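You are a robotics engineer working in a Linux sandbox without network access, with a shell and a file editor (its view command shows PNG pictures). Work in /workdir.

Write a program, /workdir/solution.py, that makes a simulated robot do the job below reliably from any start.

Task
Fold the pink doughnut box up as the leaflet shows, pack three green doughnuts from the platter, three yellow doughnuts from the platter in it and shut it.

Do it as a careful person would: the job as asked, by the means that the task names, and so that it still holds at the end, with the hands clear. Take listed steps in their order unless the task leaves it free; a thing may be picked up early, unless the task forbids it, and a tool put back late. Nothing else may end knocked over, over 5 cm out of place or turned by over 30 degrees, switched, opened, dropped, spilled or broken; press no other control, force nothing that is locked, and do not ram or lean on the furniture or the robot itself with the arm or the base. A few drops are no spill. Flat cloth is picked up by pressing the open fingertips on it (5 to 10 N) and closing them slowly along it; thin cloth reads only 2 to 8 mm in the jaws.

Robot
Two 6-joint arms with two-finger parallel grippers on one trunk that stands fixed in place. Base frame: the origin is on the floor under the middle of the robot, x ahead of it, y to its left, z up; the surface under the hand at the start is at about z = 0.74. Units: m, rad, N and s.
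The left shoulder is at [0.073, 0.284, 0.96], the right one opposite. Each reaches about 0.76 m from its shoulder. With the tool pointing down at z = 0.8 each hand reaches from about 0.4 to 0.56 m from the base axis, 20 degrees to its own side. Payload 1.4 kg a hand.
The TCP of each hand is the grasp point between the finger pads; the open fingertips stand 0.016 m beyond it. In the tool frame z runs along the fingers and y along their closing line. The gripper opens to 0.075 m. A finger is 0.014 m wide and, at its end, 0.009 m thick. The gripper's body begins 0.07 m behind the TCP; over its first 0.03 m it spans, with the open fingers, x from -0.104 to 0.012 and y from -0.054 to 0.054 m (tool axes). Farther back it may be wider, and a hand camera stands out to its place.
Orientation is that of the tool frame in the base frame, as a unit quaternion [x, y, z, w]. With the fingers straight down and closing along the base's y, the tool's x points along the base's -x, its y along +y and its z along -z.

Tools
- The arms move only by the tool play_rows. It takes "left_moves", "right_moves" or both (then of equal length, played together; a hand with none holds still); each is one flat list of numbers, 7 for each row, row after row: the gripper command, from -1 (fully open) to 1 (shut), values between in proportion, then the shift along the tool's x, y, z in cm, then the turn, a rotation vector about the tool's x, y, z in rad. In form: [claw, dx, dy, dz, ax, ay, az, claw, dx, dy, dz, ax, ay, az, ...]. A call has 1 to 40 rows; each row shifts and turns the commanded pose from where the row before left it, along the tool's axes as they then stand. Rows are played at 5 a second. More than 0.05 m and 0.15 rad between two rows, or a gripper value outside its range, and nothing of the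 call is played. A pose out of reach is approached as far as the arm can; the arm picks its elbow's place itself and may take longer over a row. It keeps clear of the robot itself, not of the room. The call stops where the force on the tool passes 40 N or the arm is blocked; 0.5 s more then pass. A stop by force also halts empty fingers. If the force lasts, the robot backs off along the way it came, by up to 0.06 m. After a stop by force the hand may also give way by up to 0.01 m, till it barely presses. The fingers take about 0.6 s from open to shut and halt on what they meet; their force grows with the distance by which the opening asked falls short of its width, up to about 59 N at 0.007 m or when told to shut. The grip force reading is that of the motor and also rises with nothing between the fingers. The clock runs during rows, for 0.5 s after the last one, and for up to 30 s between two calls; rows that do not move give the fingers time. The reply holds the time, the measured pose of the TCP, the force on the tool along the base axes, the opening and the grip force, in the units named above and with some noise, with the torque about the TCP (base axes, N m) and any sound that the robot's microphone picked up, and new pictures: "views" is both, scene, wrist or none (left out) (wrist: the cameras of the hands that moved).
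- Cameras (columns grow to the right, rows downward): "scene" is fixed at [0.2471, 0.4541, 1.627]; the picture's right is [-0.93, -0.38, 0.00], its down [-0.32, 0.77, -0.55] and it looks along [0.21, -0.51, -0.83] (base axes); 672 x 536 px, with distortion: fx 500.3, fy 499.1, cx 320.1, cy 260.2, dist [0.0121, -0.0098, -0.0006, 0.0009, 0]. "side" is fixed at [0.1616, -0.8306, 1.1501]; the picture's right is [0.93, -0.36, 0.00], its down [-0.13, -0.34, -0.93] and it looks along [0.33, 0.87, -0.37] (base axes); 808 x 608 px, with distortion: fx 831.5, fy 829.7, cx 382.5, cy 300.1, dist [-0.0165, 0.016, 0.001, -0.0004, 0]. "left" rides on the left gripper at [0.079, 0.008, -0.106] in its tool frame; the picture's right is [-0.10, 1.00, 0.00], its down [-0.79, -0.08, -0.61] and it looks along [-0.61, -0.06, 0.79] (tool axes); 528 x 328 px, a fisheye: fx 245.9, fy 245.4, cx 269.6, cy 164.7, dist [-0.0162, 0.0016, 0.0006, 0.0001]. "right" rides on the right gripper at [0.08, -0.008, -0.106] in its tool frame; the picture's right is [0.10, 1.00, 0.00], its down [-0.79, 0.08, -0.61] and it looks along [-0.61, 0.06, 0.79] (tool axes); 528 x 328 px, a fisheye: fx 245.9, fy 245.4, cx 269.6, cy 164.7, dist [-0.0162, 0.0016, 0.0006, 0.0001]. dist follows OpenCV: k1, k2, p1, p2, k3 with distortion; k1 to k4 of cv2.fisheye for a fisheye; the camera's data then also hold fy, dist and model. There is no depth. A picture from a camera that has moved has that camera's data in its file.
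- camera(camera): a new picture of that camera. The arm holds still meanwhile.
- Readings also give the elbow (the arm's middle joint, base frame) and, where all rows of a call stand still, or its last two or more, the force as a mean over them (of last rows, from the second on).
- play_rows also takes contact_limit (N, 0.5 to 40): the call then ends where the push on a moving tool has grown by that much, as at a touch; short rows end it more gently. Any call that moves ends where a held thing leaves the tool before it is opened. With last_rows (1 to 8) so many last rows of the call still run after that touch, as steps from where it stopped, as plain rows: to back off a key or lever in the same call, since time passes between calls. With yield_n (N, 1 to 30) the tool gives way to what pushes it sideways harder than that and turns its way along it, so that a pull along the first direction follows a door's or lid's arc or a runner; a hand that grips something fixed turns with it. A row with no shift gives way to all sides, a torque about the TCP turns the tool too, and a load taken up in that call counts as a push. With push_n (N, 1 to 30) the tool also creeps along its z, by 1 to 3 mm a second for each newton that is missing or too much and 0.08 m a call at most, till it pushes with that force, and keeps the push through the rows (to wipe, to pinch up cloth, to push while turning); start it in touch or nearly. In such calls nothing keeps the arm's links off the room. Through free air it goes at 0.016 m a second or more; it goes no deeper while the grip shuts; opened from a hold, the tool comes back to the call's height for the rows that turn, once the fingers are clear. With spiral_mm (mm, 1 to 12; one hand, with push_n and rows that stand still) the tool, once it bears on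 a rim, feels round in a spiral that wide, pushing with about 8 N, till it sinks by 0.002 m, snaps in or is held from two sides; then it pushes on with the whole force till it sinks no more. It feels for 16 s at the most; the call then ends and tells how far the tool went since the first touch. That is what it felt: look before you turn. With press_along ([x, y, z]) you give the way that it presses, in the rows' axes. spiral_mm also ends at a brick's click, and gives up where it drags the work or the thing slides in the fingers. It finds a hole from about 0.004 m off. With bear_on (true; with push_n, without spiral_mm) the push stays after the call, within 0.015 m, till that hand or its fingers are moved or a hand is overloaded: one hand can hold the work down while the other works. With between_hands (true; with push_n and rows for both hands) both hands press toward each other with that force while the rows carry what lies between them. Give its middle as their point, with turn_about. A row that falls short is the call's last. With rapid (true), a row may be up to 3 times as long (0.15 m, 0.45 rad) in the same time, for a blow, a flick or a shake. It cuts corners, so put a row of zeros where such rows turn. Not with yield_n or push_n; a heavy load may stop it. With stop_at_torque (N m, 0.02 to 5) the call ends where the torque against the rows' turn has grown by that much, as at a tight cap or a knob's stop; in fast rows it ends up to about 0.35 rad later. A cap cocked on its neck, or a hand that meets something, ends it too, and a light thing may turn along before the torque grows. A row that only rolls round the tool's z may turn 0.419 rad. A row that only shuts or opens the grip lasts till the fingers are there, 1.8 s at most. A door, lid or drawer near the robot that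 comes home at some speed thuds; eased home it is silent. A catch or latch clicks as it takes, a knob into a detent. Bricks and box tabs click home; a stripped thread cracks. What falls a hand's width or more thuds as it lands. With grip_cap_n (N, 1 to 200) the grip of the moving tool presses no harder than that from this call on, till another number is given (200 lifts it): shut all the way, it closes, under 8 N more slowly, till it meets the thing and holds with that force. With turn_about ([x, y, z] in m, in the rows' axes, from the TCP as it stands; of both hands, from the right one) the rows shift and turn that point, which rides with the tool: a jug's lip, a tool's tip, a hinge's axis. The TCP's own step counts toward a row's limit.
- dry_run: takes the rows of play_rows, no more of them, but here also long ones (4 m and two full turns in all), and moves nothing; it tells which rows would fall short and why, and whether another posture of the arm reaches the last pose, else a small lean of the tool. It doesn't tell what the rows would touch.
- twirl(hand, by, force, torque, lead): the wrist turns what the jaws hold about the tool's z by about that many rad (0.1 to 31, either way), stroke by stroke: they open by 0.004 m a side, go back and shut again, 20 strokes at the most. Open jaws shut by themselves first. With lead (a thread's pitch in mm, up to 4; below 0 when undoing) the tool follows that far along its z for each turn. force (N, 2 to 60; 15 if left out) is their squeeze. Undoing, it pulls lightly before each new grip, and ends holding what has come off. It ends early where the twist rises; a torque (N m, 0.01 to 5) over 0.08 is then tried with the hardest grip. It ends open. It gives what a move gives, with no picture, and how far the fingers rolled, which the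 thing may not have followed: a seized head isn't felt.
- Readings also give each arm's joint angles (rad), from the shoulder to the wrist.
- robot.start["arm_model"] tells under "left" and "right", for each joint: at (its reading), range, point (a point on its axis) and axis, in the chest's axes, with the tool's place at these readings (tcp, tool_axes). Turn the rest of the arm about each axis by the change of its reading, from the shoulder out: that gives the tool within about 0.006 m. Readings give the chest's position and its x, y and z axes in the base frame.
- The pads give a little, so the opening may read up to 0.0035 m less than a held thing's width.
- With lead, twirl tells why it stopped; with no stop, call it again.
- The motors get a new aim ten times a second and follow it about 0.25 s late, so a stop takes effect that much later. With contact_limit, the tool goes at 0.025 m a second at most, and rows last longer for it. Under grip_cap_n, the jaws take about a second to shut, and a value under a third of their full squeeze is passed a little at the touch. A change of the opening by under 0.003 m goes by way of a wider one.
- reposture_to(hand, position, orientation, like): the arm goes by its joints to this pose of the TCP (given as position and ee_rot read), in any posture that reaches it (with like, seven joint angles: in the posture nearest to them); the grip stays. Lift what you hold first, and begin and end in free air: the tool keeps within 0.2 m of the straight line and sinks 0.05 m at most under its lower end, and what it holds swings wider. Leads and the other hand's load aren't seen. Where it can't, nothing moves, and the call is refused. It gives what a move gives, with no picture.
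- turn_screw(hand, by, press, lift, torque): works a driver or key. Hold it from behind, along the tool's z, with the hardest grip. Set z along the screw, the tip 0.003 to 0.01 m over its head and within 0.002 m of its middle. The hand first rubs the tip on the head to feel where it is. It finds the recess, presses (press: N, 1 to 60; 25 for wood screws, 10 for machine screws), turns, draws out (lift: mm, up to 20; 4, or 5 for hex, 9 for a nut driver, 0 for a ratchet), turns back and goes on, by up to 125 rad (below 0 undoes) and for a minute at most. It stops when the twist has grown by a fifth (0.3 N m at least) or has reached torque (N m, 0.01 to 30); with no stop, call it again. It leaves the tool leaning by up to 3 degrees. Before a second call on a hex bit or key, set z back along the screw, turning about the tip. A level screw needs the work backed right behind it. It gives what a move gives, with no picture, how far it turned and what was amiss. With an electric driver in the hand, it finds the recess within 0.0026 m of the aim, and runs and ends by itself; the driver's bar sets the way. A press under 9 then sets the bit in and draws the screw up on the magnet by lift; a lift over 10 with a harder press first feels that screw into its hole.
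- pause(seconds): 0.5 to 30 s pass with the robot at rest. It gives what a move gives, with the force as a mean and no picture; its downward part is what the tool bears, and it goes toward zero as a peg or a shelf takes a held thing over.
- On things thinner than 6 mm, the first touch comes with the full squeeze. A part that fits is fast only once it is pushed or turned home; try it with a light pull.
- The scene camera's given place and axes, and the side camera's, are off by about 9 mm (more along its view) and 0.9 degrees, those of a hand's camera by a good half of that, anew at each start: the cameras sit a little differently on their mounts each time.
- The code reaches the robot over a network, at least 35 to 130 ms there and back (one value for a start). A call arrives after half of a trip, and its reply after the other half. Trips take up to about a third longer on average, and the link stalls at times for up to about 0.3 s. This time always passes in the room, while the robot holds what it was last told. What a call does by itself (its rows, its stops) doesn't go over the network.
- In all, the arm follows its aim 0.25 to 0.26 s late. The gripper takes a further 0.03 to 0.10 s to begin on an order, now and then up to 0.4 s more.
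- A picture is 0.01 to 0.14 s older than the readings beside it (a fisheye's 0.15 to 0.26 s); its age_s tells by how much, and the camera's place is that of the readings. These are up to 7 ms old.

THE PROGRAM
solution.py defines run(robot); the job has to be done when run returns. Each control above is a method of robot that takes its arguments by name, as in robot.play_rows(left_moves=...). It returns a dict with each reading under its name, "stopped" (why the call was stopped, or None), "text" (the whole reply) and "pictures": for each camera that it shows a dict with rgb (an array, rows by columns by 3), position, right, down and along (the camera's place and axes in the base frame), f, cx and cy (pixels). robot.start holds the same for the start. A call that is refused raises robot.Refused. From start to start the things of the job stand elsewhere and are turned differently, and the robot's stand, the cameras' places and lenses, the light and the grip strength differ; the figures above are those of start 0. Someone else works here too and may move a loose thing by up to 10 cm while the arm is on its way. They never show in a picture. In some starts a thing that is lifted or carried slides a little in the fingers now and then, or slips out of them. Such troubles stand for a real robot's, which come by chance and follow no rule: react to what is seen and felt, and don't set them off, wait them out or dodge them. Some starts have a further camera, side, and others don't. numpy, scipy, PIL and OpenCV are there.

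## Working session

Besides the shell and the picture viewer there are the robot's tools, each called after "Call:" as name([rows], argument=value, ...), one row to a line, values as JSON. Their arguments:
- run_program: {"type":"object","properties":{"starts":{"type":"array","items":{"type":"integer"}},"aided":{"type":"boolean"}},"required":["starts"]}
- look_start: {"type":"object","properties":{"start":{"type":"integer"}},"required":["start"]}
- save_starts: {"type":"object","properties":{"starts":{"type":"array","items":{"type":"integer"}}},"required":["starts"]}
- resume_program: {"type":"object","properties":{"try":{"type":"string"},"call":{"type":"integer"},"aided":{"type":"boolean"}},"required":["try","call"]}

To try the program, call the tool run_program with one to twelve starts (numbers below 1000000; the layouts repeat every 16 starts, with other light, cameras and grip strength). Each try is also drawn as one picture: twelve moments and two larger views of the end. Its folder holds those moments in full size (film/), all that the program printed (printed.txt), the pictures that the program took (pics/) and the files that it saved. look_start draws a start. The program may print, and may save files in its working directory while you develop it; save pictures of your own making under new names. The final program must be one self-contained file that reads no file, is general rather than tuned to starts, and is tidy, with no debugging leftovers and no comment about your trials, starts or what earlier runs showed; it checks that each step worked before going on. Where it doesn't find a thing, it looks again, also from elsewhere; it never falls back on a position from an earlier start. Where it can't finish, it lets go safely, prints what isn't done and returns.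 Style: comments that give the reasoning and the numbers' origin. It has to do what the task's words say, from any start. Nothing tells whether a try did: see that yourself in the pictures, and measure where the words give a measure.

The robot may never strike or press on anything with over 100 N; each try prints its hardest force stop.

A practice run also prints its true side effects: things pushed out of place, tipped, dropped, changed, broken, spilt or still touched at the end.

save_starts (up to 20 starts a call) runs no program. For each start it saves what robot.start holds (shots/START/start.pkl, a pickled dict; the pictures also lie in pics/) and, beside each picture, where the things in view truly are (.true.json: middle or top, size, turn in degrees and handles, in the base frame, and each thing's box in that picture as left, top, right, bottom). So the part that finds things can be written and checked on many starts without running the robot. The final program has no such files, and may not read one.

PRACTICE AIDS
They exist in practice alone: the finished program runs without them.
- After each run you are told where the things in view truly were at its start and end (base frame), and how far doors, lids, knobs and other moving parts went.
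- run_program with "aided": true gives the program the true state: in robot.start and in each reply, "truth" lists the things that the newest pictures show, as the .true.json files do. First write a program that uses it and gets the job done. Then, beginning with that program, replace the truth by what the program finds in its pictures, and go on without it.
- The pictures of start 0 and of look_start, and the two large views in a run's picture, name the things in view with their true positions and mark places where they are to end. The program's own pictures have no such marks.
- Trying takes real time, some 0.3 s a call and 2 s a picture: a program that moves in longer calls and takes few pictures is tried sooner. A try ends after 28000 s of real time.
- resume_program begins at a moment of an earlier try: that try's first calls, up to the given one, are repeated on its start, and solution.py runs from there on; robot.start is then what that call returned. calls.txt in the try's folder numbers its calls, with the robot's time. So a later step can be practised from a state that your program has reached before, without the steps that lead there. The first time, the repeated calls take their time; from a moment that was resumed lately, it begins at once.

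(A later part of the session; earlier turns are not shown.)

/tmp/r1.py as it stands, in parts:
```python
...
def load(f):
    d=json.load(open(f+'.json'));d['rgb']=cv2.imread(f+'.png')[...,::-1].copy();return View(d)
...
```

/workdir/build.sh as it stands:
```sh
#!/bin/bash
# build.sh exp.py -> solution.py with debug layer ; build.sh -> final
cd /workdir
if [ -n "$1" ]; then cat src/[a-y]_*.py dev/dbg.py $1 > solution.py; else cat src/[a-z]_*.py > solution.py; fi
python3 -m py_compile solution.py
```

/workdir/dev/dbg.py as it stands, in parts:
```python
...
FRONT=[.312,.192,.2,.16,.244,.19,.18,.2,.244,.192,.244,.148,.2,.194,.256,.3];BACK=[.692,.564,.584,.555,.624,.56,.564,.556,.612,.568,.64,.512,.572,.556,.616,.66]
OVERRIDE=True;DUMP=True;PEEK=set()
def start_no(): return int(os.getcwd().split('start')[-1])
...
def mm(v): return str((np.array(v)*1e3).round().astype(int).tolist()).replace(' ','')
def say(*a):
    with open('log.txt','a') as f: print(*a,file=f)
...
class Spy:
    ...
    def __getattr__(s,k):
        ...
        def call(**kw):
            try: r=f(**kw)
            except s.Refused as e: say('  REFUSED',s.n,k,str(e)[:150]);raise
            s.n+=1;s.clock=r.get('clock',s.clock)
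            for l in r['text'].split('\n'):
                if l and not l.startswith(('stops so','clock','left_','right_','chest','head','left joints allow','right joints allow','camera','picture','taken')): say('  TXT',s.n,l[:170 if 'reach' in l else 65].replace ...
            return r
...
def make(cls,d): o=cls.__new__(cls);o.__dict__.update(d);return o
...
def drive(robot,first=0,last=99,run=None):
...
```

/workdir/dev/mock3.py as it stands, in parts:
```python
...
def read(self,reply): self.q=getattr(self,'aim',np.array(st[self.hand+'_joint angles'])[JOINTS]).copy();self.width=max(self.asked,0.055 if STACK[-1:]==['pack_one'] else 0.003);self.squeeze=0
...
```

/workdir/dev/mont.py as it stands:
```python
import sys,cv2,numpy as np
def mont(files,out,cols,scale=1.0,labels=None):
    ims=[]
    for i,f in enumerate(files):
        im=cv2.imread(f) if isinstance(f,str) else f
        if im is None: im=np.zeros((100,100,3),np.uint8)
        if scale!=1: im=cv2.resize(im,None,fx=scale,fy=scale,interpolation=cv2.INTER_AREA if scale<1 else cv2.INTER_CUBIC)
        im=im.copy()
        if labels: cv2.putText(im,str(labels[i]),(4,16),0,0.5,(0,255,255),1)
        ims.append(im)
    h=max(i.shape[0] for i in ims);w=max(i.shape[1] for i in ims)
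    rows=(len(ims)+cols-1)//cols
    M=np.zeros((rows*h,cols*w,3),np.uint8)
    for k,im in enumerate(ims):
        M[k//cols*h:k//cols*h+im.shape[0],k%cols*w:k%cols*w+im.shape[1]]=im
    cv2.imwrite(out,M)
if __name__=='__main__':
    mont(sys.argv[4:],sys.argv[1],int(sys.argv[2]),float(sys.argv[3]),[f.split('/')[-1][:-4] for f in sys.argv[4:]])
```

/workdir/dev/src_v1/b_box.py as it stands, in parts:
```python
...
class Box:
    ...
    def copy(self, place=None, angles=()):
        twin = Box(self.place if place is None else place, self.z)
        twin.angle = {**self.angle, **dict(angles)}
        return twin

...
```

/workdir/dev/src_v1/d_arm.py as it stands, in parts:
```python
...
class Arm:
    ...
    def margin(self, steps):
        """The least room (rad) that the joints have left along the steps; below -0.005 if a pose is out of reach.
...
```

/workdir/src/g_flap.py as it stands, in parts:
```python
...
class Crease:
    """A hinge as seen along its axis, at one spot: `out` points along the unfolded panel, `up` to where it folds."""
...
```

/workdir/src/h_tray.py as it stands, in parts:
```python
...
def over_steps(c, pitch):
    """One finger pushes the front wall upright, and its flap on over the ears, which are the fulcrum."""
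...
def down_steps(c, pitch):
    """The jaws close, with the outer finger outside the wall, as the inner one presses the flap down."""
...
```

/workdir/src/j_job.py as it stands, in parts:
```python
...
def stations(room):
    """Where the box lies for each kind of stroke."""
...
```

```bash
cd /workdir; for s in 319 313; do echo == $s; awk '/DONE 2/{p=1} p' runs/097_start$s/log.txt | cut -c1-190 | head -70; done; echo == 310; cut -c1-190 runs/097_start310/log.txt | head -70
```

```text
== 319
DONE 2 fold_front_ears call 69 t299 cpu46
    look 70 0.70 ffe93/81
    look 73 0.73 off[-5,-4,2] ffe93/80
  69 carry  at[414,326,10] fs=90
    look 74 0.82 ffe87/80
    look 77 0.81 off[-6,-1,-8]
  73 tilt  at[419,326,35] ns=89 fw=27
DONE 3 lift_front call 77 t338 cpu51
  77 carry  at[364,191,-1] fs=85 fs=89 ffe=83 fw=25
  TXT 89 stopped in row 2 (left hand): the force on the tool passed its li
    90 roll r[6,-73,27] e[-1,0,0] F[0,0,0] w51.2 box[8,-7,4] iw=38 wt=84 fw=84 nfe=89 ffe=89
    look 97 0.86 fw68/50 wt81/51 iw100/24
  81 roll  at[369,183,0] iw=24 wt=51 fw=50 nfe=86 ffe=87
    look 100 0.68 iw60/24
  TXT 108 stopped in row 7 (right hand): the force on the tool passed its l
    108 latch r[1,-73,6] e[0,0,0] F[0,0,0] w10.2 box[4,5,-4] ask9.0 sq6 90.5/56.6/121.0
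  TXT 111 stopped in row 7 (right hand): the held thing left the tool; the 
  TXT 112 stopped in row 9 (right hand): the held thing left the tool; the 
  TXT 113 stopped in row 3 (right hand): the held thing left the tool; the 
  TXT 117 stopped in row 7 (right hand): the force on the tool passed its l
    117 latch r[-4,-80,7] e[0,0,0] F[0,0,0] w9.5 box[-2,-2,-4] ask9.0 sq2 90.4/62.8/116.6
  105 latch  at[366,182,12]
    look 125 0.56 fw90/52 wt80/34 iw100/71 ffe78/87 dfw=8
    look 126 0.77 fw98/52 wt80/34 iw100/71 dfw=2
  97 roll  at[366,166,7] iw=71 wt=34 fw=52 ffe=87 nfe=86 fs=89 ns=88
    look 128 0.64 fw98/52 wt80/34 iw100/71
  127 seat  at[363,166,12]
    look 132 0.72 fw98/49 wt80/34 iw100/71
    look 135 0.85 off[-5,-12,-2] fw96/49 wt80/34 iw100/71
  131 carry  at[364,178,7] fw=49
    look 136 0.71 off[-8,-43,1] ns97/88
    look 137 0.87 fw94/49 wt80/34 iw100/71
    look 140 0.50 off[-6,-14,7] fw94/49 wt80/34 iw100/71
  TXT 143 stopped in row 8 (right hand): the held thing left the tool; the 
  TXT 150 stopped in row 3 (right hand): the held thing left the tool; the 
  TXT 154 stopped in row 7 (right hand): the held thing left the tool; the 
  TXT 158 stopped in row 7 (right hand): the force on the tool passed its l
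    158 latch r[-6,-82,7] e[0,0,0] F[0,0,0] w9.6 box[0,-3,-7] ask9.0 sq3 90.4/62.9/116.7
  147 latch  at[363,175,16]
    look 166 0.47 fw90/52 wt80/34 iw100/71 dfw=8
    look 167 0.48 fw97/52 wt80/34 iw100/71 dfw=2
    look 168 0.79 wt81/34 iw100/71 dfw=2
  135 roll  at[367,158,29] iw=71 wt=34 fw=52 nfe=86 ffe=87 ns=88
    look 169 0.77 wt52/34 iw58/71
    look 172 0.74 off[0,-7,7] wt52/34 iw59/71
  168 carry  at[369,187,-2]
    look 175 0.69 off[-7,-9,17] fw58/52 wt48/34 iw56/71
  TXT 184 stopped in row 10 (right hand): the held thing left the tool; the
  TXT 187 stopped in row 6 (right hand): the held thing left the tool; the 
  TXT 191 stopped in row 3 (right hand): the held thing left the tool; the 
  180 latch  at[361,184,8]
    look 200 0.91 fw99/52 wt80/34 iw100/71 nfe95/86
  172 roll  at[371,165,-9]
    look 202 0.63 fw99/52 wt80/34 iw100/71 nfe95/86
  201 seat  at[368,166,-3]
    look 206 0.72 off[-2,6,1] fw99/48 wt80/34 iw100/71 nfe95/85
    look 209 0.72 fw98/48 wt80/34 iw100/71 nfe95/85
  205 carry  at[365,188,2] fw=48
    look 212 0.52 off[-6,-14,5] fw99/48 wt80/34 iw100/71 nfe94/85
  TXT 222 stopped in row 7 (right hand): the held thing left the tool; the 
  217 latch  at[362,171,14]
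    look 235 0.95 fw100/52 wt80/34 iw100/71 nfe95/86
  209 roll  at[364,148,19] fw=52
    look 237 0.63 fw100/52 wt80/34 iw100/71 nfe95/86
  236 seat  at[362,148,26]
  SECOND GO <run_path>.Failed: the front wall's tabs have not clicked home
    look 241 0.86 fw98/48 wt80/34 iw100/71 nfe93/86
    look 242 0.75 off[-1,-12,0] fw97/48 wt80/34 iw100/71 nfe93/86
    look 245 0.82 off[-4,-12,-2] fw97/48 wt81/34 iw100/71 nfe93/86
  241 carry  at[365,186,6]
== 313
DONE 2 fold_front_ears call 81 t320 cpu50
  81 carry  at[367,290,-3] fs=90
    look 89 0.80 fw31/28
  85 tilt  at[374,287,15] ns=88 fw=28
DONE 3 lift_front call 89 t357 cpu54
  89 carry  at[370,193,-3] fs=84 fs=89 ffe=81 fw=21
    look 96 0.83 nbe-0/-14
  TXT 101 stopped in row 2 (left hand): the force on the tool passed its li
    102 roll r[7,-67,33] e[0,-1,0] F[0,0,0] w50.1 box[6,-4,-9] iw=32 wt=84 fw=82 nfe=89 ffe=89
    look 109 0.67 fw62/49 wt79/50 iw100/20 ffe80/86
  93 roll  at[361,191,-29] iw=20 wt=50 fw=49 ffe=86 nfe=86
    look 110 0.73 nbe-0/-14
    look 112 0.66 off[-5,4,4] wt58/50 iw62/20 nbe-0/-14
  117 latch  at[357,193,-22]
    look 132 0.61 off[-3,16,-3] fw65/49 wt80/28 iw100/65 ffe80/87 dfw=3
  109 roll  at[361,185,-29] iw=65 wt=28
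    look 133 0.82 nbe-0/-14
    look 135 0.65 wt54/28 nbe-0/-14
  TXT 138 stopped in row 6 (right hand): the force on the tool passed its l
    139 roll r[-3,-71,5] e[-1,-3,-1] F[0,0,0] w30.6 box[6,-8,-14] iw=97 fw=87 wt=54 nfe=89 ffe=89 ns=90
    look 146 0.90 fw96/50 wt80/32 iw100/65
  132 roll  at[359,156,-23] iw=65 wt=32 fw=50 ffe=87 nfe=86 ns=88
    look 148 0.68 fw96/50 wt80/32 iw100/65
  147 seat  at[356,158,-21]
    look 152 0.90 fw96/44 wt80/40 iw100/65
    look 155 0.84 fw96/44 wt80/40 iw100/65
  151 carry  at[365,192,-4] fw=44 wt=40
    look 156 0.81 nbe-0/-14
    look 158 0.52 off[-8,-13,29] fw99/44 wt80/40 iw100/65 nbe-0/-14
  TXT 161 stopped in row 8 (right hand): the held thing left the tool; the 
  TXT 167 stopped in row 7 (right hand): the held thing left the tool; the 
  TXT 170 stopped in row 7 (right hand): the held thing left the tool; the 
  165 latch  at[357,179,20]
    look 184 0.79 fw41/52 wt77/40 iw99/66 ffe77/87 dfw=4
  155 roll  at[363,164,12] fw=52
    look 185 0.62 wt54/40 iw58/66 ffe77/87
    look 188 0.64 wt54/40 iw57/66 ffe77/87
  184 carry  at[368,188,6]
    look 189 0.72 nbe-0/-14
    look 191 0.80 off[-6,-1,21] wt50/40 iw54/66 nbe-0/-14
  TXT 200 stopped in row 7 (right hand): the held thing left the tool; the 
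  TXT 203 stopped in row 6 (right hand): the held thing left the tool; the 
  TXT 204 stopped in row 3 (right hand): the held thing left the tool; the 
  196 latch  at[360,189,12]
    look 216 0.87 fw40/52 wt77/40 iw101/66 ffe71/87 dfw=4
  188 roll  at[362,175,7]
  SECOND GO <run_path>.Failed: the front wall's tabs have not clicked home
    look 218 0.79 wt58/40 iw59/66 ffe71/87
    look 219 0.59 wt58/40 iw54/66 ffe71/87
    look 222 0.59 wt59/40 iw52/66 ffe71/87
  218 carry  at[369,190,8]
    look 223 0.81 off[1,-11,14] fbe-15/-21 nbe-0/-14
    look 225 0.74 off[-9,-2,11] wt54/40 iw48/66 nbe-0/-14
  TXT 233 stopped in row 3 (right hand): the held thing left the tool; the 
  TXT 235 stopped in row 7 (right hand): the held thing left the tool; the 
  TXT 236 stopped in row 2 (right hand): the held thing left the tool; the 
  230 latch  at[358,193,2]
    look 250 0.79 fw98/52 wt80/40 iw100/66 ffe75/87 nfe94/86 dfw=4
  222 roll  at[368,175,-15]
    look 252 0.65 fw98/52 wt80/40 iw100/66 ffe75/87 nfe94/86
  251 seat  at[366,176,1]
    look 256 0.85 nbe-0/-14
    look 258 0.60 off[-9,-9,18] fw100/48 wt79/40 iw100/66 nfe94/85 nbe-0/-14
  TXT 267 stopped in row 7 (right hand): the held thing left the tool; the 
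  TXT 271 stopped in row 2 (right hand): the force on the tool passed its l
    271 latch r[-7,-84,6] e[0,0,0] F[0,0,0] w14.3 box[5,-11,-18] ask8.0 sq3 89.6/68.8/106.3
  TXT 272 stopped in row 6 (right hand): the held thing left the tool; the 
  263 latch  at[360,163,10]
    look 282 0.89 fw100/52 wt80/40 iw100/66 ffe76/87 nfe96/86 dfw=4
  255 roll  at[367,149,-4] iw=66 wt=40 fw=52 nfe=86 ffe=87 ns=88
== 310
  room 0.180/0.18 0.564/0.564 misfits [1.3 0.9 0.7 0.8 1.1 1.2 0.8 0.5 0.3 1.1 0.4] z0.7409
    nuts 17 6 in true
DONE 0 prepare call 18 t78 cpu19
  18 slide  at[396,337,140]
  21 pinch ns>0 at[380,338,114]
  28 slide  at[398,336,121]
  31 pinch ns>2 at[384,338,94]
  38 slide  at[400,336,101]
    look 48 0.97 ns10/14 dns=3
  41 pinch ns>10 at[398,339,116] ns=14
    look 55 0.95 off[-6,3,5] ns11/16 dns=3
  48 pinch ns>11 at[395,339,111] ns=16
    look 62 0.95 dns=3
  55 pinch ns>18 at[396,337,102] ns=19
  62 fold ns>53 at[400,339,123] ns=52
  68 fold ns>89 at[394,279,-12] ns=87 nbe=-12 nfe=-12
    look 81 0.94 fs13/17 dfs=3
  74 pinch fs>13 at[387,277,-23] fs=17
  TXT 84 stopped in row 15 (left hand): the held thing left the tool; the 
    86 no card sq45 l[115,-3,30] e[4,-3,-9] F[1,0,-3] w0.0 box[-47,6,-19]
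    look 89 0.63 off[48,-7,-17] fs87/16
  81 fold fs>87 at[391,277,-51]
DONE 1 fold_sides call 89 t306 cpu48
    look 91 0.64 off[46,-6,-22] fs87/16
    93 no card sq45 l[110,0,26] e[1,0,-2] F[0,0,-1] w0.0 box[-46,6,22]
    look 96 0.61 off[47,-7,-19] fs87/16
    look 97 0.64 off[47,-4,-15] fs88/16
    99 no card sq46 l[105,2,23] e[-4,2,-6] F[0,0,-1] w0.0 box[-47,4,15]
    look 102 0.63 off[47,-5,-13] fs88/16
    look 103 0.60 off[47,-5,-20] fs88/16
    105 no card sq46 l[109,-1,24] e[0,-1,-5] F[0,0,-1] w0.3 box[-47,5,20]
    look 108 0.62 off[46,-7,-18] fs87/16
    look 109 0.62 off[46,-4,-19] fs87/16
    111 no card sq46 l[108,0,25] e[-1,0,-3] F[0,0,0] w0.0 box[-46,4,19]
    look 114 0.60 off[46,-6,-16] fs87/16
    look 115 0.62 off[47,-4,-15] fs88/16
    117 no card sq46 l[108,1,23] e[-1,1,-5] F[0,0,-1] w0.0 box[-47,4,15]
    look 120 0.61 off[46,-4,-15] fs87/16
  89 carry  Failed at[390,280,-48]
  SECOND GO <run_path>.Failed: the box could not be moved to where it is worked on
    look 122 0.57 off[25,-3,-10] fs87/16 ns99/86
    look 123 0.54 off[42,-4,-12] fs88/16
    125 no card sq45 l[108,2,25] e[-1,2,-3] F[0,0,-1] w0.0 box[-42,4,12]
    look 128 0.61 off[46,-5,-12] fs89/16
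    look 129 0.59 off[46,-4,-18] fs88/16
    131 no card sq46 l[107,-1,22] e[-2,-1,-7] F[0,0,-1] w0.0 box[-46,4,18]
    look 134 0.62 off[45,-7,-16] fs87/16
    look 135 0.60 off[47,-3,-13] fs88/16
    137 no card sq45 l[108,1,25] e[-1,1,-4] F[0,0,-1] w0.2 box[-47,3,13]
    look 140 0.58 off[47,-5,-11] fs88/16
    look 141 0.62 off[46,-5,-18] fs88/16
    143 no card sq46 l[110,0,25] e[1,0,-3] F[0,0,-1] w0.0 box[-46,5,18]
    look 146 0.60 off[46,-6,-12] fs87/16
    look 147 0.61 off[47,-4,-14] fs88/16
    149 no card sq45 l[109,1,25] e[0,1,-3] F[0,0,-1] w0.2 box[-47,4,14]
    look 152 0.60 off[47,-6,-13] fs87/16
  122 carry  Failed at[390,279,-46]
FAILED 2 turning the front ears in Failed('the box could not be moved to where it is worked on') 
```

```bash
cd /workdir; cat dev/t1.py | head -40; cat dev/lk.py; diff dev/src_v1/h_tray.py src/h_tray.py; sed -n 84,93p runs/097_start319/calls.txt | cut -c1-260; ls runs/097_start319 runs/097_start319/film | head -60
```

```text
import sys,runpy,pickle,numpy as np
S=runpy.run_path('/workdir/solution.py');G=S['run'].__globals__;globals().update({k:v for k,v in G.items() if not k.startswith('__')})
st=pickle.load(open('/workdir/shots/0/start.pkl','rb'));L=Arm('left',st);R=Arm('right',st)
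def tray(x,y,yaw=0,**k): return Box((x,y,np.radians(yaw))).copy(angles={'near side':88,'far side':88,'near front ear':84,'far front ear':82,**{n.replace('_',' '):v for n,v in k.items()}})
"""overlay of the model on saved look pictures: lk.py file..."""
import sys,pickle,cv2,numpy as np,glob
sys.path.insert(0,'dev')
from mont import mont
exec(''.join(open(f).read() for f in sorted(glob.glob('src/[a-y]_*.py'))))
np.set_printoptions(precision=3,suppress=True,linewidth=170)
def load(f):
    d=pickle.load(open(f,'rb'));rgb=cv2.imdecode(d['pic']['rgb'],1);v=View(dict(d['pic'],rgb=rgb));v.T=d['T']
    b=Box(d['place'],d['z']);b.angle=dict(d['angle']);return d,v,b
def draw(v,b):
    im=cv2.resize(v.rgb[...,::-1].copy(),None,fx=1.5,fy=1.5);o=Outline(v,v.T,b,3)
    for u in v.project(b.edge_points()): cv2.circle(im,tuple(int(x*1.5+.25) for x in u),1,(255,128,0),-1)
    for u in o.uv: cv2.circle(im,tuple(int(x*1.5+.25) for x in u),1,(0,255,0),-1)
    return im
if __name__=='__main__':
    ims=[]
    for f in sys.argv[1:]:
        d,v,b=load(f);n,sh,db=follow(v,b,d['loose'],d['ranges'],d['drift']);print(f,round(sh,2),n.place,d['truth'].get('box'),d['bias'],{k:(round(n.angle[k]),d['truth'].get(k)) for k in {**d['loose'],**d['ranges']}},db.get('lid'))
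        ims.append(draw(v,n))
    mont(ims,'/tmp/m.png',2,1.0,[f[5:] for f in sys.argv[1:]])
117a118
> TABS = 2  # on the inner wall; each clicks as it goes home
177c178
< def latch(rig, c, pitch, clicks):
---
> def latch(rig, c, pitch):
186c187
<         if rig.clicks < clicks:
---
>         if rig.clicks < TABS:
193,194c194,195
< def roll(rig, clicks):
<     """Roll the front wall over the ears; `clicks` will have been heard once its tabs are home."""
---
> def roll(rig):
>     """Roll the front wall over the ears, and get its tabs into their slots."""
202c203,209
<     side, pitch = pick(arm, [(side, pitch) for side in (1, -1) for pitch in (0, 10, -10)], lambda option: sum(plan(*option), [])[1::6])
---
>     def sampled(option):
>         return sum(plan(*option), [])[1::6] + plan(*option)[-1]
> 
>     # The hand leans no more than the arm's reach demands.
>     (side, pitch), margin = arm.choose([(side, pitch) for side in (1, -1) for pitch in (10, -10)], sampled)
>     if margin < -0.005:
>         side, pitch = pick(arm, [(side, pitch) for side in (1, -1) for pitch in (20, -20)], sampled)
214c221
<         latch(rig, Crease(rig.box, "front wall", 0, side), pitch, clicks)
---
>         latch(rig, Crease(rig.box, "front wall", 0, side), pitch)
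84 366.7 s play_rows
85 372.4 s play_rows
86 374.6 s play_rows
87 376.2 s play_rows
88 377.6 s play_rows
89 378.4 s play_rows
90 379.2 s play_rows
91 382.4 s play_rows
92 383.8 s play_rows
93 386.0 s play_rows
runs/097_start319:
calls.txt
film
film.png
log.txt
look017.pkl
look023.pkl
look024.pkl
look029.pkl
look030.pkl
look035.pkl
look036.pkl
look042.pkl
look043.pkl
look044.pkl
look049.pkl
look050.pkl
look055.pkl
look056.pkl
look060.pkl
look061.pkl
look064.pkl
look065.pkl
look069.pkl
look070.pkl
look073.pkl
look074.pkl
look077.pkl
look078.pkl
look081.pkl
look082.pkl
look084.pkl
look097.pkl
look098.pkl
look100.pkl
look125.pkl
look126.pkl
look128.pkl
look132.pkl
look135.pkl
look136.pkl
look137.pkl
look140.pkl
look166.pkl
look167.pkl
look168.pkl
look169.pkl
look172.pkl
look173.pkl
look175.pkl
look200.pkl
look202.pkl
look206.pkl
look209.pkl
look210.pkl
look212.pkl
look235.pkl
look237.pkl
look241.pkl
look242.pkl
```

```bash
cd /workdir; grep -l "(left hand): the force" runs/09[0-7]_start*/log.txt | while read f; do echo $f; grep -A1 "(left hand): the force" $f | cut -c1-150 | head -6; done; cat runs/097_start319/printed.txt | head -30
```

```text
runs/090_start167/log.txt
  TXT 120 stopped in row 7 (left hand): the force on the tool passed its li
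    120 pinch l[-121,216,6] e[0,0,0] F[0,0,0] w53.4 box[-2,-3,10]
runs/090_start168/log.txt
  TXT 155 stopped in row 6 (left hand): the force on the tool passed its li
    155 pinch l[112,218,5] e[0,0,0] F[0,0,0] w67.4 box[-1,0,-11]
runs/090_start170/log.txt
  TXT 50 stopped in row 7 (left hand): the force on the tool passed its li
    50 pinch l[124,1,4] e[0,0,0] F[0,0,0] w63.7 box[2,0,3]
runs/090_start172/log.txt
  TXT 20 stopped in row 7 (left hand): the force on the tool passed its li
    20 pinch l[-128,-2,6] e[0,0,0] F[0,0,0] w63.0 box[-1,0,20]
runs/090_start179/log.txt
  TXT 132 stopped in row 2 (left hand): the force on the tool passed its li
    132 pinch l[-124,236,4] e[0,0,0] F[0,0,0] w67.2 box[-3,2,4]
runs/090_start187/log.txt
  TXT 134 stopped in row 7 (left hand): the force on the tool passed its li
    134 pinch l[-119,216,5] e[0,0,0] F[0,0,0] w58.2 box[0,-6,5]
runs/090_start192/log.txt
  TXT 141 stopped in row 6 (left hand): the force on the tool passed its li
    141 pinch l[-122,217,6] e[0,0,0] F[0,0,0] w64.9 box[-9,-5,1]
runs/090_start203/log.txt
  TXT 127 stopped in row 7 (left hand): the force on the tool passed its li
    127 pinch l[-122,215,6] e[0,0,0] F[0,0,0] w52.5 box[0,-4,5]
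runs/090_start208/log.txt
  TXT 26 stopped in row 7 (left hand): the force on the tool passed its li
    26 pinch l[-129,3,4] e[0,0,0] F[0,0,0] w66.1 box[-5,0,7]
--
  TXT 34 stopped in row 7 (left hand): the force on the tool passed its li
    34 pinch l[-129,2,5] e[0,0,0] F[0,0,0] w66.1 box[-6,-2,6]
--
runs/091_start177/log.txt
  TXT 146 stopped in row 7 (left hand): the force on the tool passed its li
    146 pinch l[-121,217,5] e[0,0,0] F[0,0,0] w55.6 box[2,-3,4]
runs/091_start180/log.txt
  TXT 119 stopped in row 7 (left hand): the force on the tool passed its li
    119 pinch l[-120,218,4] e[0,0,0] F[0,0,0] w61.6 box[4,-1,-3]
runs/091_start181/log.txt
  TXT 23 stopped in row 7 (left hand): the force on the tool passed its li
    23 pinch l[-128,-4,5] e[0,0,0] F[0,0,0] w62.9 box[-1,-1,0]
runs/091_start184/log.txt
  TXT 20 stopped in row 7 (left hand): the force on the tool passed its li
    20 pinch l[-129,-2,5] e[0,0,0] F[0,0,0] w66.1 box[-3,0,-18]
runs/091_start196/log.txt
  TXT 142 stopped in row 7 (left hand): the force on the tool passed its li
    142 pinch l[-121,216,4] e[0,0,0] F[0,0,0] w56.6 box[3,-3,12]
runs/091_start206/log.txt
  TXT 36 stopped in row 1 (left hand): the force on the tool passed its li
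    36 pinch l[102,-4,10] e[0,0,0] F[0,0,0] w0.0 box[12,-4,13]
--
  TXT 200 stopped in row 18 (left hand): the force on the tool passed its l
    200 pinch l[-31,276,9] e[0,0,0] F[0,0,0] w0.4 box[0,12,-8]
runs/093_start181/log.txt
  TXT 92 stopped in row 2 (left hand): the force on the tool passed its li
    93 roll r[-2,-78,10] e[-2,-3,-1] F[0,0,0] w44.1 box[2,-16,-25] iw=54 fw=87 wt=85 nfe=89 ffe=89 ns=90
runs/093_start257/log.txt
  TXT 128 stopped in row 7 (left hand): the force on the tool passed its li
    128 pinch l[-122,217,5] e[0,0,0] F[0,0,0] w58.6 box[1,-3,8]
runs/094_start273/log.txt
  TXT 62 stopped in row 7 (left hand): the force on the tool passed its li
    62 pinch l[-126,16,5] e[0,0,0] F[0,0,0] w61.4 box[-1,6,-23]
runs/096_start1003/log.txt
  TXT 137 stopped in row 7 (left hand): the force on the tool passed its li
    137 pinch l[-121,216,5] e[0,0,0] F[0,0,0] w60.3 box[1,-3,12]
--
  TXT 145 stopped in row 7 (left hand): the force on the tool passed its li
    145 pinch l[-120,217,7] e[0,0,0] F[0,0,0] w53.1 box[3,-4,20]
runs/097_start305/log.txt
  TXT 23 stopped in row 7 (left hand): the force on the tool passed its li
    23 pinch l[-128,-3,5] e[0,0,0] F[0,0,0] w62.4 box[-1,-2,1]
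--
  TXT 147 stopped in row 7 (left hand): the force on the tool passed its li
    147 pinch l[-122,216,6] e[0,0,0] F[0,0,0] w51.9 box[1,-3,8]
runs/097_start312/log.txt
  TXT 210 stopped in row 7 (left hand): the force on the tool passed its li
    210 pinch l[-119,216,6] e[0,0,0] F[0,0,0] w57.4 box[-1,-2,2]
runs/097_start313/log.txt
  TXT 101 stopped in row 2 (left hand): the force on the tool passed its li
    102 roll r[7,-67,33] e[0,-1,0] F[0,0,0] w50.1 box[6,-4,-9] iw=32 wt=84 fw=82 nfe=89 ffe=89
--
  TXT 297 stopped in row 1 (left hand): the force on the tool passed its li
    298 roll r[2,-54,43] e[0,0,0] F[0,0,0] w43.6 box[10,18,-7] iw=81 fw=68 nfe=88 ns=90
runs/097_start314/log.txt
  TXT 20 stopped in row 7 (left hand): the force on the tool passed its li
    20 pinch l[-127,5,6] e[0,0,0] F[0,0,0] w62.8 box[2,2,-2]
runs/097_start319/log.txt
  TXT 89 stopped in row 2 (left hand): the force on the tool passed its li
    90 roll r[6,-73,27] e[-1,0,0] F[0,0,0] w51.2 box[8,-7,4] iw=38 wt=84 fw=84 nfe=89 ffe=89
FAILED 4 Failed("the front wall's tabs have not clicked home")
```

```bash
cd /workdir; cat > /tmp/a.py <<'E'
exec(open('dev/t1.py').read())
import glob
np.set_printoptions(precision=3,suppress=True,linewidth=170)
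for run in sorted(glob.glob('runs/097_start*'))+sorted(glob.glob('runs/096_start*')):
    try: d=pickle.load(open(run+'/state3.pkl','rb'))
    except Exception as e: continue
    Rr=make(Arm,d['right']);Ll=make(Arm,d['left']);room=make(Room,d['room']);b=make(Box,d['box'])
    at=stations(room)['roll'];b=b.copy(at)
    def plan(side,pitch):
        c=Crease(b,'front wall',0,side);return over_steps(c,pitch)+down_steps(c,pitch)
    o=''
    for side in (1,-1):
        for pitch in (0,10,-10):
            o+=f' {side},{pitch}:{Rr.margin(sum(plan(side,pitch),[])[1::6]+plan(side,pitch)[-1]):.3f}'
    print(run[5:],np.array(at),o)
E
python3 /tmp/a.py
```

```text
097_start304 [0.37 0.19 0.  ]  1,0:-0.356 1,10:-0.343 1,-10:-0.357 -1,0:-0.014 -1,10:-0.032 -1,-10:0.250
097_start305 [0.37 0.19 0.  ]  1,0:-0.346 1,10:-0.336 1,-10:-0.346 -1,0:-0.015 -1,10:-0.033 -1,-10:0.250
097_start307 [0.37 0.19 0.  ]  1,0:-0.337 1,10:-0.331 1,-10:-0.336 -1,0:-0.015 -1,10:-0.038 -1,-10:0.250
097_start308 [0.37 0.19 0.  ]  1,0:-0.352 1,10:-0.339 1,-10:-0.360 -1,0:-0.014 -1,10:-0.030 -1,-10:0.250
097_start309 [0.37 0.19 0.  ]  1,0:-0.338 1,10:-0.330 1,-10:-0.338 -1,0:-0.015 -1,10:-0.034 -1,-10:0.250
097_start312 [0.323 0.213 0.   ]  1,0:-0.363 1,10:-0.350 1,-10:-0.363 -1,0:-0.003 -1,10:-0.023 -1,-10:0.250
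097_start313 [0.37 0.19 0.  ]  1,0:-0.348 1,10:-0.339 1,-10:-0.349 -1,0:-0.014 -1,10:-0.034 -1,-10:0.250
097_start314 [0.37 0.19 0.  ]  1,0:-0.353 1,10:-0.340 1,-10:-0.354 -1,0:-0.014 -1,10:-0.033 -1,-10:0.250
097_start316 [0.37 0.19 0.  ]  1,0:-0.338 1,10:-0.330 1,-10:-0.347 -1,0:-0.014 -1,10:-0.034 -1,-10:0.250
097_start317 [0.37 0.19 0.  ]  1,0:-0.346 1,10:-0.336 1,-10:-0.346 -1,0:-0.015 -1,10:-0.033 -1,-10:0.250
097_start319 [0.37 0.19 0.  ]  1,0:-0.348 1,10:-0.334 1,-10:-0.349 -1,0:-0.014 -1,10:-0.032 -1,-10:0.250
096_start1001 [0.37 0.19 0.  ]  1,0:-0.348 1,10:-0.339 1,-10:-0.349 -1,0:-0.014 -1,10:-0.037 -1,-10:0.250
096_start1003 [0.37 0.19 0.  ]  1,0:-0.354 1,10:-0.343 1,-10:-0.356 -1,0:-0.014 -1,10:-0.032 -1,-10:0.250
096_start1008 [0.37 0.19 0.  ]  1,0:-0.357 1,10:-0.344 1,-10:-0.358 -1,0:-0.014 -1,10:-0.033 -1,-10:0.250
096_start288 [0.37 0.19 0.  ]  1,0:-0.356 1,10:-0.343 1,-10:-0.358 -1,0:-0.014 -1,10:-0.033 -1,-10:0.250
```

```bash
cd /workdir; python3 dev/lk.py runs/097_start319/look082.pkl runs/097_start319/look084.pkl runs/097_start319/look125.pkl runs/097_start319/look126.pkl runs/097_start310/look081.pkl runs/097_start310/look089.pkl
```

```text
runs/097_start319/look082.pkl 0.88 [ 0.365  0.189 -0.006] [ 0.368  0.184 -0.035] [-0.     0.009  0.026] {'front wall': (27, None), 'far side': (91, 89.4), 'far front ear': (83, None), 'far back ear': (-21, -21.2), 'near side': (89, 88.4), 'near front ear': (79, None), 'near back ear': (-19, -15.6)} None
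runs/097_start319/look084.pkl 0.8 [0.363 0.192 0.004] [ 0.368  0.184 -0.035] [-0.     0.009  0.026] {'front wall': (24, 24.8), 'far side': (92, 89.4), 'far front ear': (83, None), 'far back ear': (-24, -21.2), 'near side': (90, 88.4), 'near front ear': (79, None), 'near back ear': (-13, -15.6)} None
runs/097_start319/look125.pkl 0.56 [0.365 0.164 0.007] [ 0.365  0.158 -0.017] [-0.     0.009  0.026] {'front wall': (90, 51.9), 'wall top': (80, 33.6), 'inner wall': (100, 71.1), 'far side': (91, 89.3), 'far front ear': (78, 86.8), 'far back ear': (-22, None), 'near side': (88, 88.2), 'near front ear': (87, 85.9), 'near back ear': (-17, None)} None
runs/097_start319/look126.pkl 0.77 [0.366 0.166 0.007] [ 0.365  0.158 -0.017] [-0.     0.009  0.026] {'front wall': (98, 51.9), 'wall top': (80, 33.6), 'inner wall': (100, 71.1), 'far side': (91, 89.3), 'far front ear': (85, 86.8), 'far back ear': (-23, None), 'near side': (89, 88.2), 'near front ear': (87, 85.9), 'near back ear': (-17, None)} None
runs/097_start310/look081.pkl 0.94 [ 0.387  0.277 -0.023] [ 0.411  0.273 -0.035] [-0.022  0.004  0.019] {'near side': (89, 86.7), 'near front ear': (-12, -12.0), 'near back ear': (-13, -12.3), 'far side': (13, 16.7)} None
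runs/097_start310/look089.pkl 0.63 [ 0.391  0.277 -0.051] [ 0.365  0.28  -0.052] [-0.022  0.004  0.019] {'far side': (87, 16.1), 'near side': (97, None), 'near front ear': (-7, None), 'near back ear': (-7, None)} None
```

View /tmp/m.png

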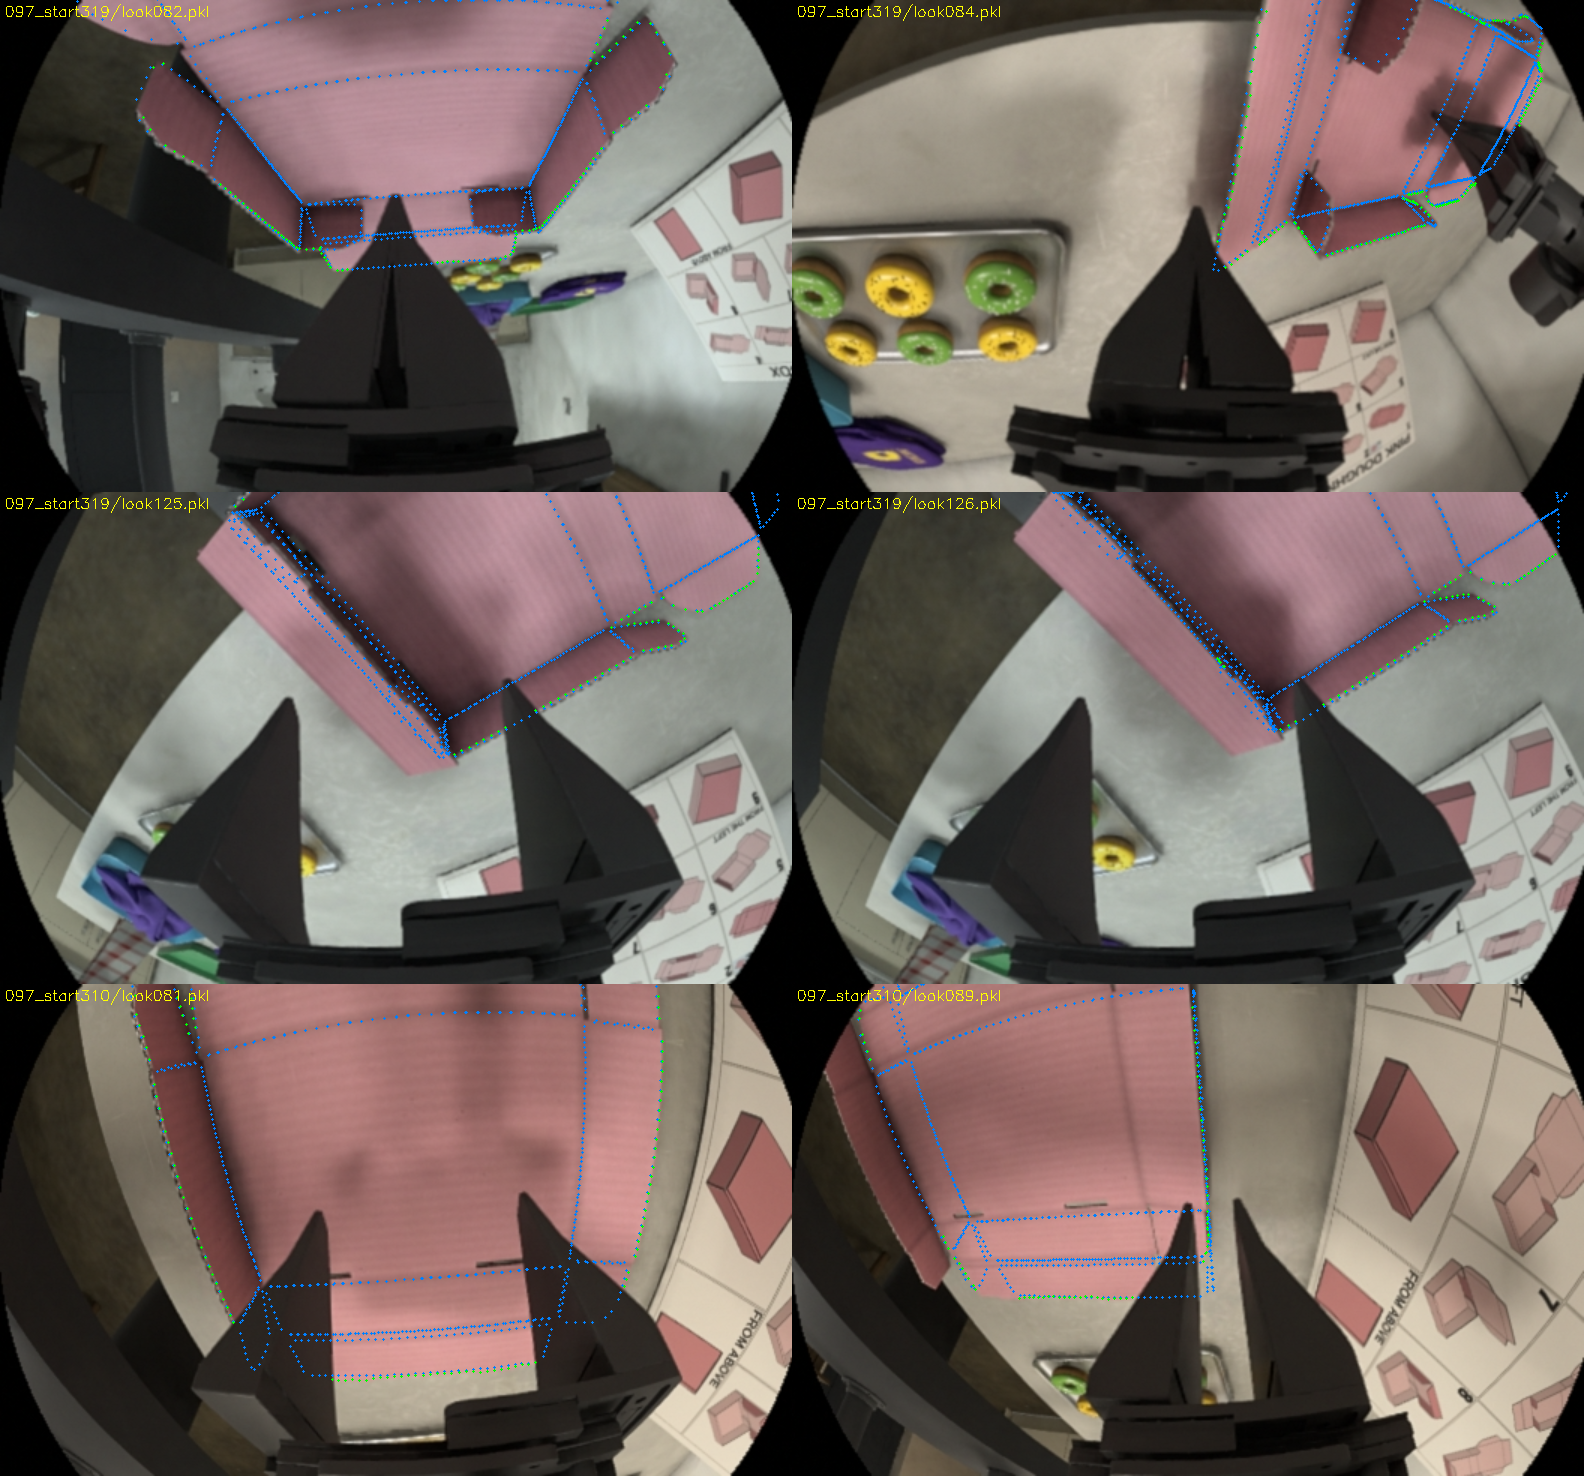

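```bash
cd /workdir; for f in runs/09[0-7]_start*/log.txt; do n=$(grep -cE "^  [0-9]+ roll " $f); s=$(grep -cE "^  [0-9]+ seat " $f); d=$(grep -c "DONE 4" $f); if [ $n -gt 0 ]; then echo "$n $s $d $f"; fi; done > /tmp/rolls.txt; wc -l /tmp/rolls.txt; grep -v "^1 0 1" /tmp/rolls.txt; awk '/DONE 3/{p=1} /DONE 4/{p=0} p' runs/093_start181/log.txt | cut -c1-150 | head -30
```

```text
54 /tmp/rolls.txt
1 1 1 runs/091_start200/log.txt
2 0 1 runs/093_start181/log.txt
9 5 0 runs/097_start313/log.txt
10 7 0 runs/097_start319/log.txt
DONE 3 lift_front call 79 t336 cpu61
  79 carry  at[366,193,-9] fs=83 fs=89 fw=22
  TXT 92 stopped in row 2 (left hand): the force on the tool passed its li
    93 roll r[-2,-78,10] e[-2,-3,-1] F[0,0,0] w44.1 box[2,-16,-25] iw=54 fw=87 wt=85 nfe=89 ffe=89 ns=90
    look 100 0.78 fw46/50 wt72/52 iw99/30 ffe75/86 nfe76/85 dfw=2
  83 roll  at[360,188,-38] iw=30 wt=52 fw=50 nfe=85 ffe=86 ns=88
    look 103 0.68 iw59/30 nfe78/85
  TXT 108 stopped in row 1 (right hand): the held thing left the tool; the 
    108 roll l[-3,45,9] e[0,0,0] F[0,0,0] w0.2 box[4,-5,-13] fw=90 iw=108 wt=70 nfe=90 ffe=90 ns=90
  TXT 109 heard: click, click
  108 latch  at[358,188,-20]
    look 114 0.84 ffe80/90 nfe82/90
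  100 roll  at[360,181,-34] wt=80 iw=100
```

```bash
cd /workdir; for f in runs/09[4-7]_start*/log.txt; do awk '/DONE 3/{p=1} /DONE 4/{p=0} p' $f | grep -E "latch  at|roll  at|click|force" | head -8| cut -c1-60 | tr '\n' '|' | sed 's/  */ /g' | cut -c1-230; echo; done | head -50
```

```text
 TXT 98 heard: click, click| 96 latch at[365,194,-16]| 81 roll at[366,186,-20] wt=82 iw=98 fw=90 nfe=90 ffe=90 n|

 TXT 109 heard: click, click| TXT 109 stopped in row 9 (right hand): the force on the to| 105 latch at[362,193,3]| 94 roll at[367,183,-2]|

 TXT 105 heard: click, click| 102 latch at[363,191,-6]| 91 roll at[369,182,-18] wt=80 iw=99|

 TXT 111 heard: click, click| 107 latch at[363,195,-4]| 96 roll at[362,182,-12] wt=79 iw=100 fw=90 nfe=90 ffe=90 |

 TXT 96 heard: click, click| 95 latch at[366,195,7]| 80 roll at[368,184,3] wt=83 iw=96 fw=90 nfe=90 ffe=90|

 TXT 108 heard: click, click| 107 latch at[310,223,1]| 93 roll at[313,214,7] wt=81 iw=98|

 TXT 95 heard: click, click| 91 latch at[364,193,-3]| 80 roll at[367,186,-21] wt=79 iw=100|

 TXT 103 heard: click, click| 99 latch at[365,194,-5]| 84 roll at[364,189,-3] wt=81 iw=98 fw=90 ffe=90 nfe=90|

 TXT 109 heard: click, click| 112 latch at[364,194,-1]| 99 roll at[367,189,-9] wt=80 iw=99 fw=90 nfe=90 ffe=90 ns|

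 TXT 134 heard: click, click| 133 latch at[361,194,10]| 119 roll at[367,183,18] wt=82 iw=97|

 TXT 97 heard: click, click| 94 latch at[361,193,-1]| 83 roll at[366,180,-6] wt=80 iw=99 fw=90 nfe=90 ffe=90|

 TXT 107 heard: click, click| 104 latch at[365,194,0]| 89 roll at[368,185,-15] wt=82 iw=97 fw=90 nfe=90 ffe=90|

 TXT 112 heard: click, click| 104 latch at[364,195,-8]| 91 roll at[367,186,-25] wt=80 iw=99|

 TXT 102 heard: click, click| 98 latch at[365,197,-1]| 86 roll at[368,191,-9] wt=81 iw=98|

 TXT 113 heard: click, click| 109 latch at[362,198,3]| 97 roll at[367,192,-5] wt=81 iw=98 fw=90 nfe=90 ffe=90|

 TXT 117 heard: click, click| TXT 117 stopped in row 7 (right hand): the force on the to| 114 latch at[362,195,1]| 102 roll at[368,182,-3]|

 TXT 112 stopped in row 2 (right hand): the force on the to| TXT 114 heard: click, click| TXT 114 stopped in row 6 (right hand): the force on the to| 102 latch at[363,192,-4]| 87 roll at[365,184,-12] iw=98|

 TXT 116 heard: click, click| 112 latch at[362,192,-5]| 101 roll at[366,187,-24] wt=83 iw=96|

 TXT 162 heard: click, click| 154 latch at[364,194,-5]| 136 roll at[365,183,-5] wt=81 iw=98 fw=90 nfe=90 ffe=90|


 TXT 174 heard: click, click| 169 latch at[313,214,12]| 153 roll at[315,202,15] wt=81 iw=98 fw=90 nfe=90 ffe=90|

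 TXT 101 stopped in row 2 (left hand): the force on the too| 93 roll at[361,191,-29] iw=20 wt=50 fw=49 ffe=86 nfe=86| 117 latch at[357,193,-22]| 109 roll at[361,185,-29] iw=65 wt=28| TXT 138 stopped in row 6 (right hand): the forc

 TXT 104 heard: click, click| 100 latch at[368,192,5]| 88 roll at[371,185,-9] wt=82 iw=97|

 TXT 103 heard: click, click| 98 latch at[361,194,-8]| 84 roll at[365,184,-24] wt=83 iw=96 fw=89 nfe=90 ffe=90|

 TXT 101 heard: click, click| 93 latch at[366,192,-2]| 76 roll at[372,186,-17] wt=83 iw=96|

 TXT 89 stopped in row 2 (left hand): the force on the tool| 81 roll at[369,183,0] iw=24 wt=51 fw=50 nfe=86 ffe=87| TXT 108 stopped in row 7 (right hand): the force on the to| TXT 117 stopped in row 7 (right hand): the force on th
```

```bash
cd /workdir; python3 - <<'E'
import sys
sys.path.insert(0,'dev'); from sub import *
sub('dev/dbg.py',"            s.n+=1;s.clock=r.get('clock',s.clock)\n","            s.n+=1;s.clock=r.get('clock',s.clock)\n            if STACK and STACK[-1] in FORCES and 'left_contact_force' in r: say('      f',s.n,k[:4],len(kw.get('left_moves',[]))//7,len(kw.get('right_moves',[]))//7,'L',np.round(r['left_contact_force']).astype(int),'R',np.round(r['right_contact_force']).astype(int),mm(r['left_position']))\n")
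sub('dev/dbg.py',"OVERRIDE=True;DUMP=True;PEEK=set()","OVERRIDE=True;DUMP=True;PEEK=set();FORCES=set()")
E
cat > exp/r.py <<'E'
OVERRIDE=False;PEEK=set();FORCES={'roll'}
def run(robot):
    g=drive(robot,4,4,'097_start319')
E
./build.sh exp/r.py
```

```text
(no output)
```

Call:
resume_program(try="097_start319", call=77, aided=true)

```text
start 319: the program ran to its end; ended at 1374 s after 319 calls; force stops 2, the hardest at 40 N; side effects: none; picture: runs/098_start319/film.png
truly, at the start (base frame, m): pink doughnut box middle [0.499, 0.125, 0.741], turned -4.0 degrees; green doughnut middle [0.407, -0.294, 0.755], turned 163.0 degrees; pink doughnut box inside top [0.5, 0.127, 0.743], turned -4.0 degrees; green doughnut middle [0.452, -0.144, 0.755], turned 88.0 degrees; green doughnut middle [0.504, -0.241, 0.755], turned 16.0 degrees; yellow doughnut middle [0.482, -0.316, 0.755], turned -125.0 degrees; yellow doughnut middle [0.43, -0.219, 0.755], turned -55.0 degrees; yellow doughnut middle [0.527, -0.166, 0.755], turned 158.0 degrees; platter middle [0.467, -0.23, 0.746], turned -17.0 degrees; pink doughnut box left front ear middle [0.359, 0.027, 0.741], turned to -0.0 degrees (shut 90.0, open 0.0); pink doughnut box left side middle [0.366, 0.135, 0.741], turned to 0.0 degrees (shut 90.0, open 0.0); pink doughnut box left back ear middle [0.374, 0.24, 0.741], turned to 0.0 degrees (shut 90.0, open 0.0); pink doughnut box front wall middle [0.492, 0.019, 0.741], turned to -0.0 degrees (shut 90.0, open 0.0); pink doughnut box wall top middle [0.49, -0.009, 0.741], turned to -0.0 degrees (shut 90.0, open 0.0); pink doughnut box inner wall middle [0.488, -0.036, 0.741], turned to -0.0 degrees (shut 90.0, open 0.0); purple t-shirt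 middle [0.475, -0.573, 0.77]
truly, at the end (base frame, m): pink doughnut box middle [0.376, 0.187, 0.742], turned -1.0 degrees; green doughnut middle [0.407, -0.294, 0.755], turned 163.0 degrees; pink doughnut box inside top [0.376, 0.189, 0.743], turned -1.0 degrees; green doughnut middle [0.452, -0.144, 0.755], turned 88.0 degrees; green doughnut middle [0.504, -0.241, 0.755], turned 16.0 degrees; yellow doughnut middle [0.482, -0.316, 0.755], turned -125.0 degrees; yellow doughnut middle [0.43, -0.219, 0.755], turned -55.0 degrees; yellow doughnut middle [0.527, -0.166, 0.755], turned 158.0 degrees; pink doughnut box left front ear middle [0.293, 0.106, 0.768], turned to 82.4 degrees (shut 90.0, open 0.0); pink doughnut box front wall middle [0.375, 0.081, 0.742], turned to 0.0 degrees (shut 90.0, open 0.0); pink doughnut box right front ear middle [0.457, 0.101, 0.767], turned to 76.0 degrees (shut 90.0, open 0.0); pink doughnut box wall top middle [0.375, 0.053, 0.742], turned to 0.5 degrees (shut 90.0, open 0.0); pink doughnut box inner wall middle [0.375, 0.025, 0.742], turned to 0.1 degrees (shut 90.0, open 0.0); pink doughnut box left side middle [0.265, 0.188, 0.766], turned to 85.4 degrees (shut 90.0, open 0.0); pink doughnut box right side middle [0.486, 0.186, 0.766], turned to 88.1 degrees (shut 90.0, open 0.0); pink doughnut box back wall middle [0.377, 0.293, 0.742], turned to -0.1 degrees (shut 90.0, open 0.0)
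truly, parts that move: pink doughnut box left front ear turns from 90 (shut) to 0 (open) degrees: -0 at the start, -31.7 to 143.6 on the way, 82.4 at the end; pink doughnut box left side turns from 90 (shut) to 0 (open) degrees: 0 at the start, 0 to 149 on the way, 85.4 at the end; pink doughnut box left back ear turns from 90 (shut) to 0 (open) degrees: 0 at the start, -32.2 to 0.2 on the way, -14.5 at the end; pink doughnut box front wall turns from 90 (shut) to 0 (open) degrees: -0 at the start, -0.1 to 0.8 on the way, 0 at the end; pink doughnut box wall top turns from 90 (shut) to 0 (open) degrees: -0 at the start, -0 to 0.6 on the way, 0.5 at the end; pink doughnut box inner wall turns from 90 (shut) to 0 (open) degrees: -0 at the start, -0 to 0.1 on the way, 0.1 at the end; pink doughnut box left lid wing turns from 90 (shut) to 0 (open) degrees: 0 at the start, 0 to 0.3 on the way, 0.2 at the end; pink doughnut box lid turns from 90 (shut) to 0 (open) degrees: 0 at the start, -0.1 to 0.1 on the way, 0.1 at the end
FAILED 4 Failed("the front wall's tabs have not clicked home")
```

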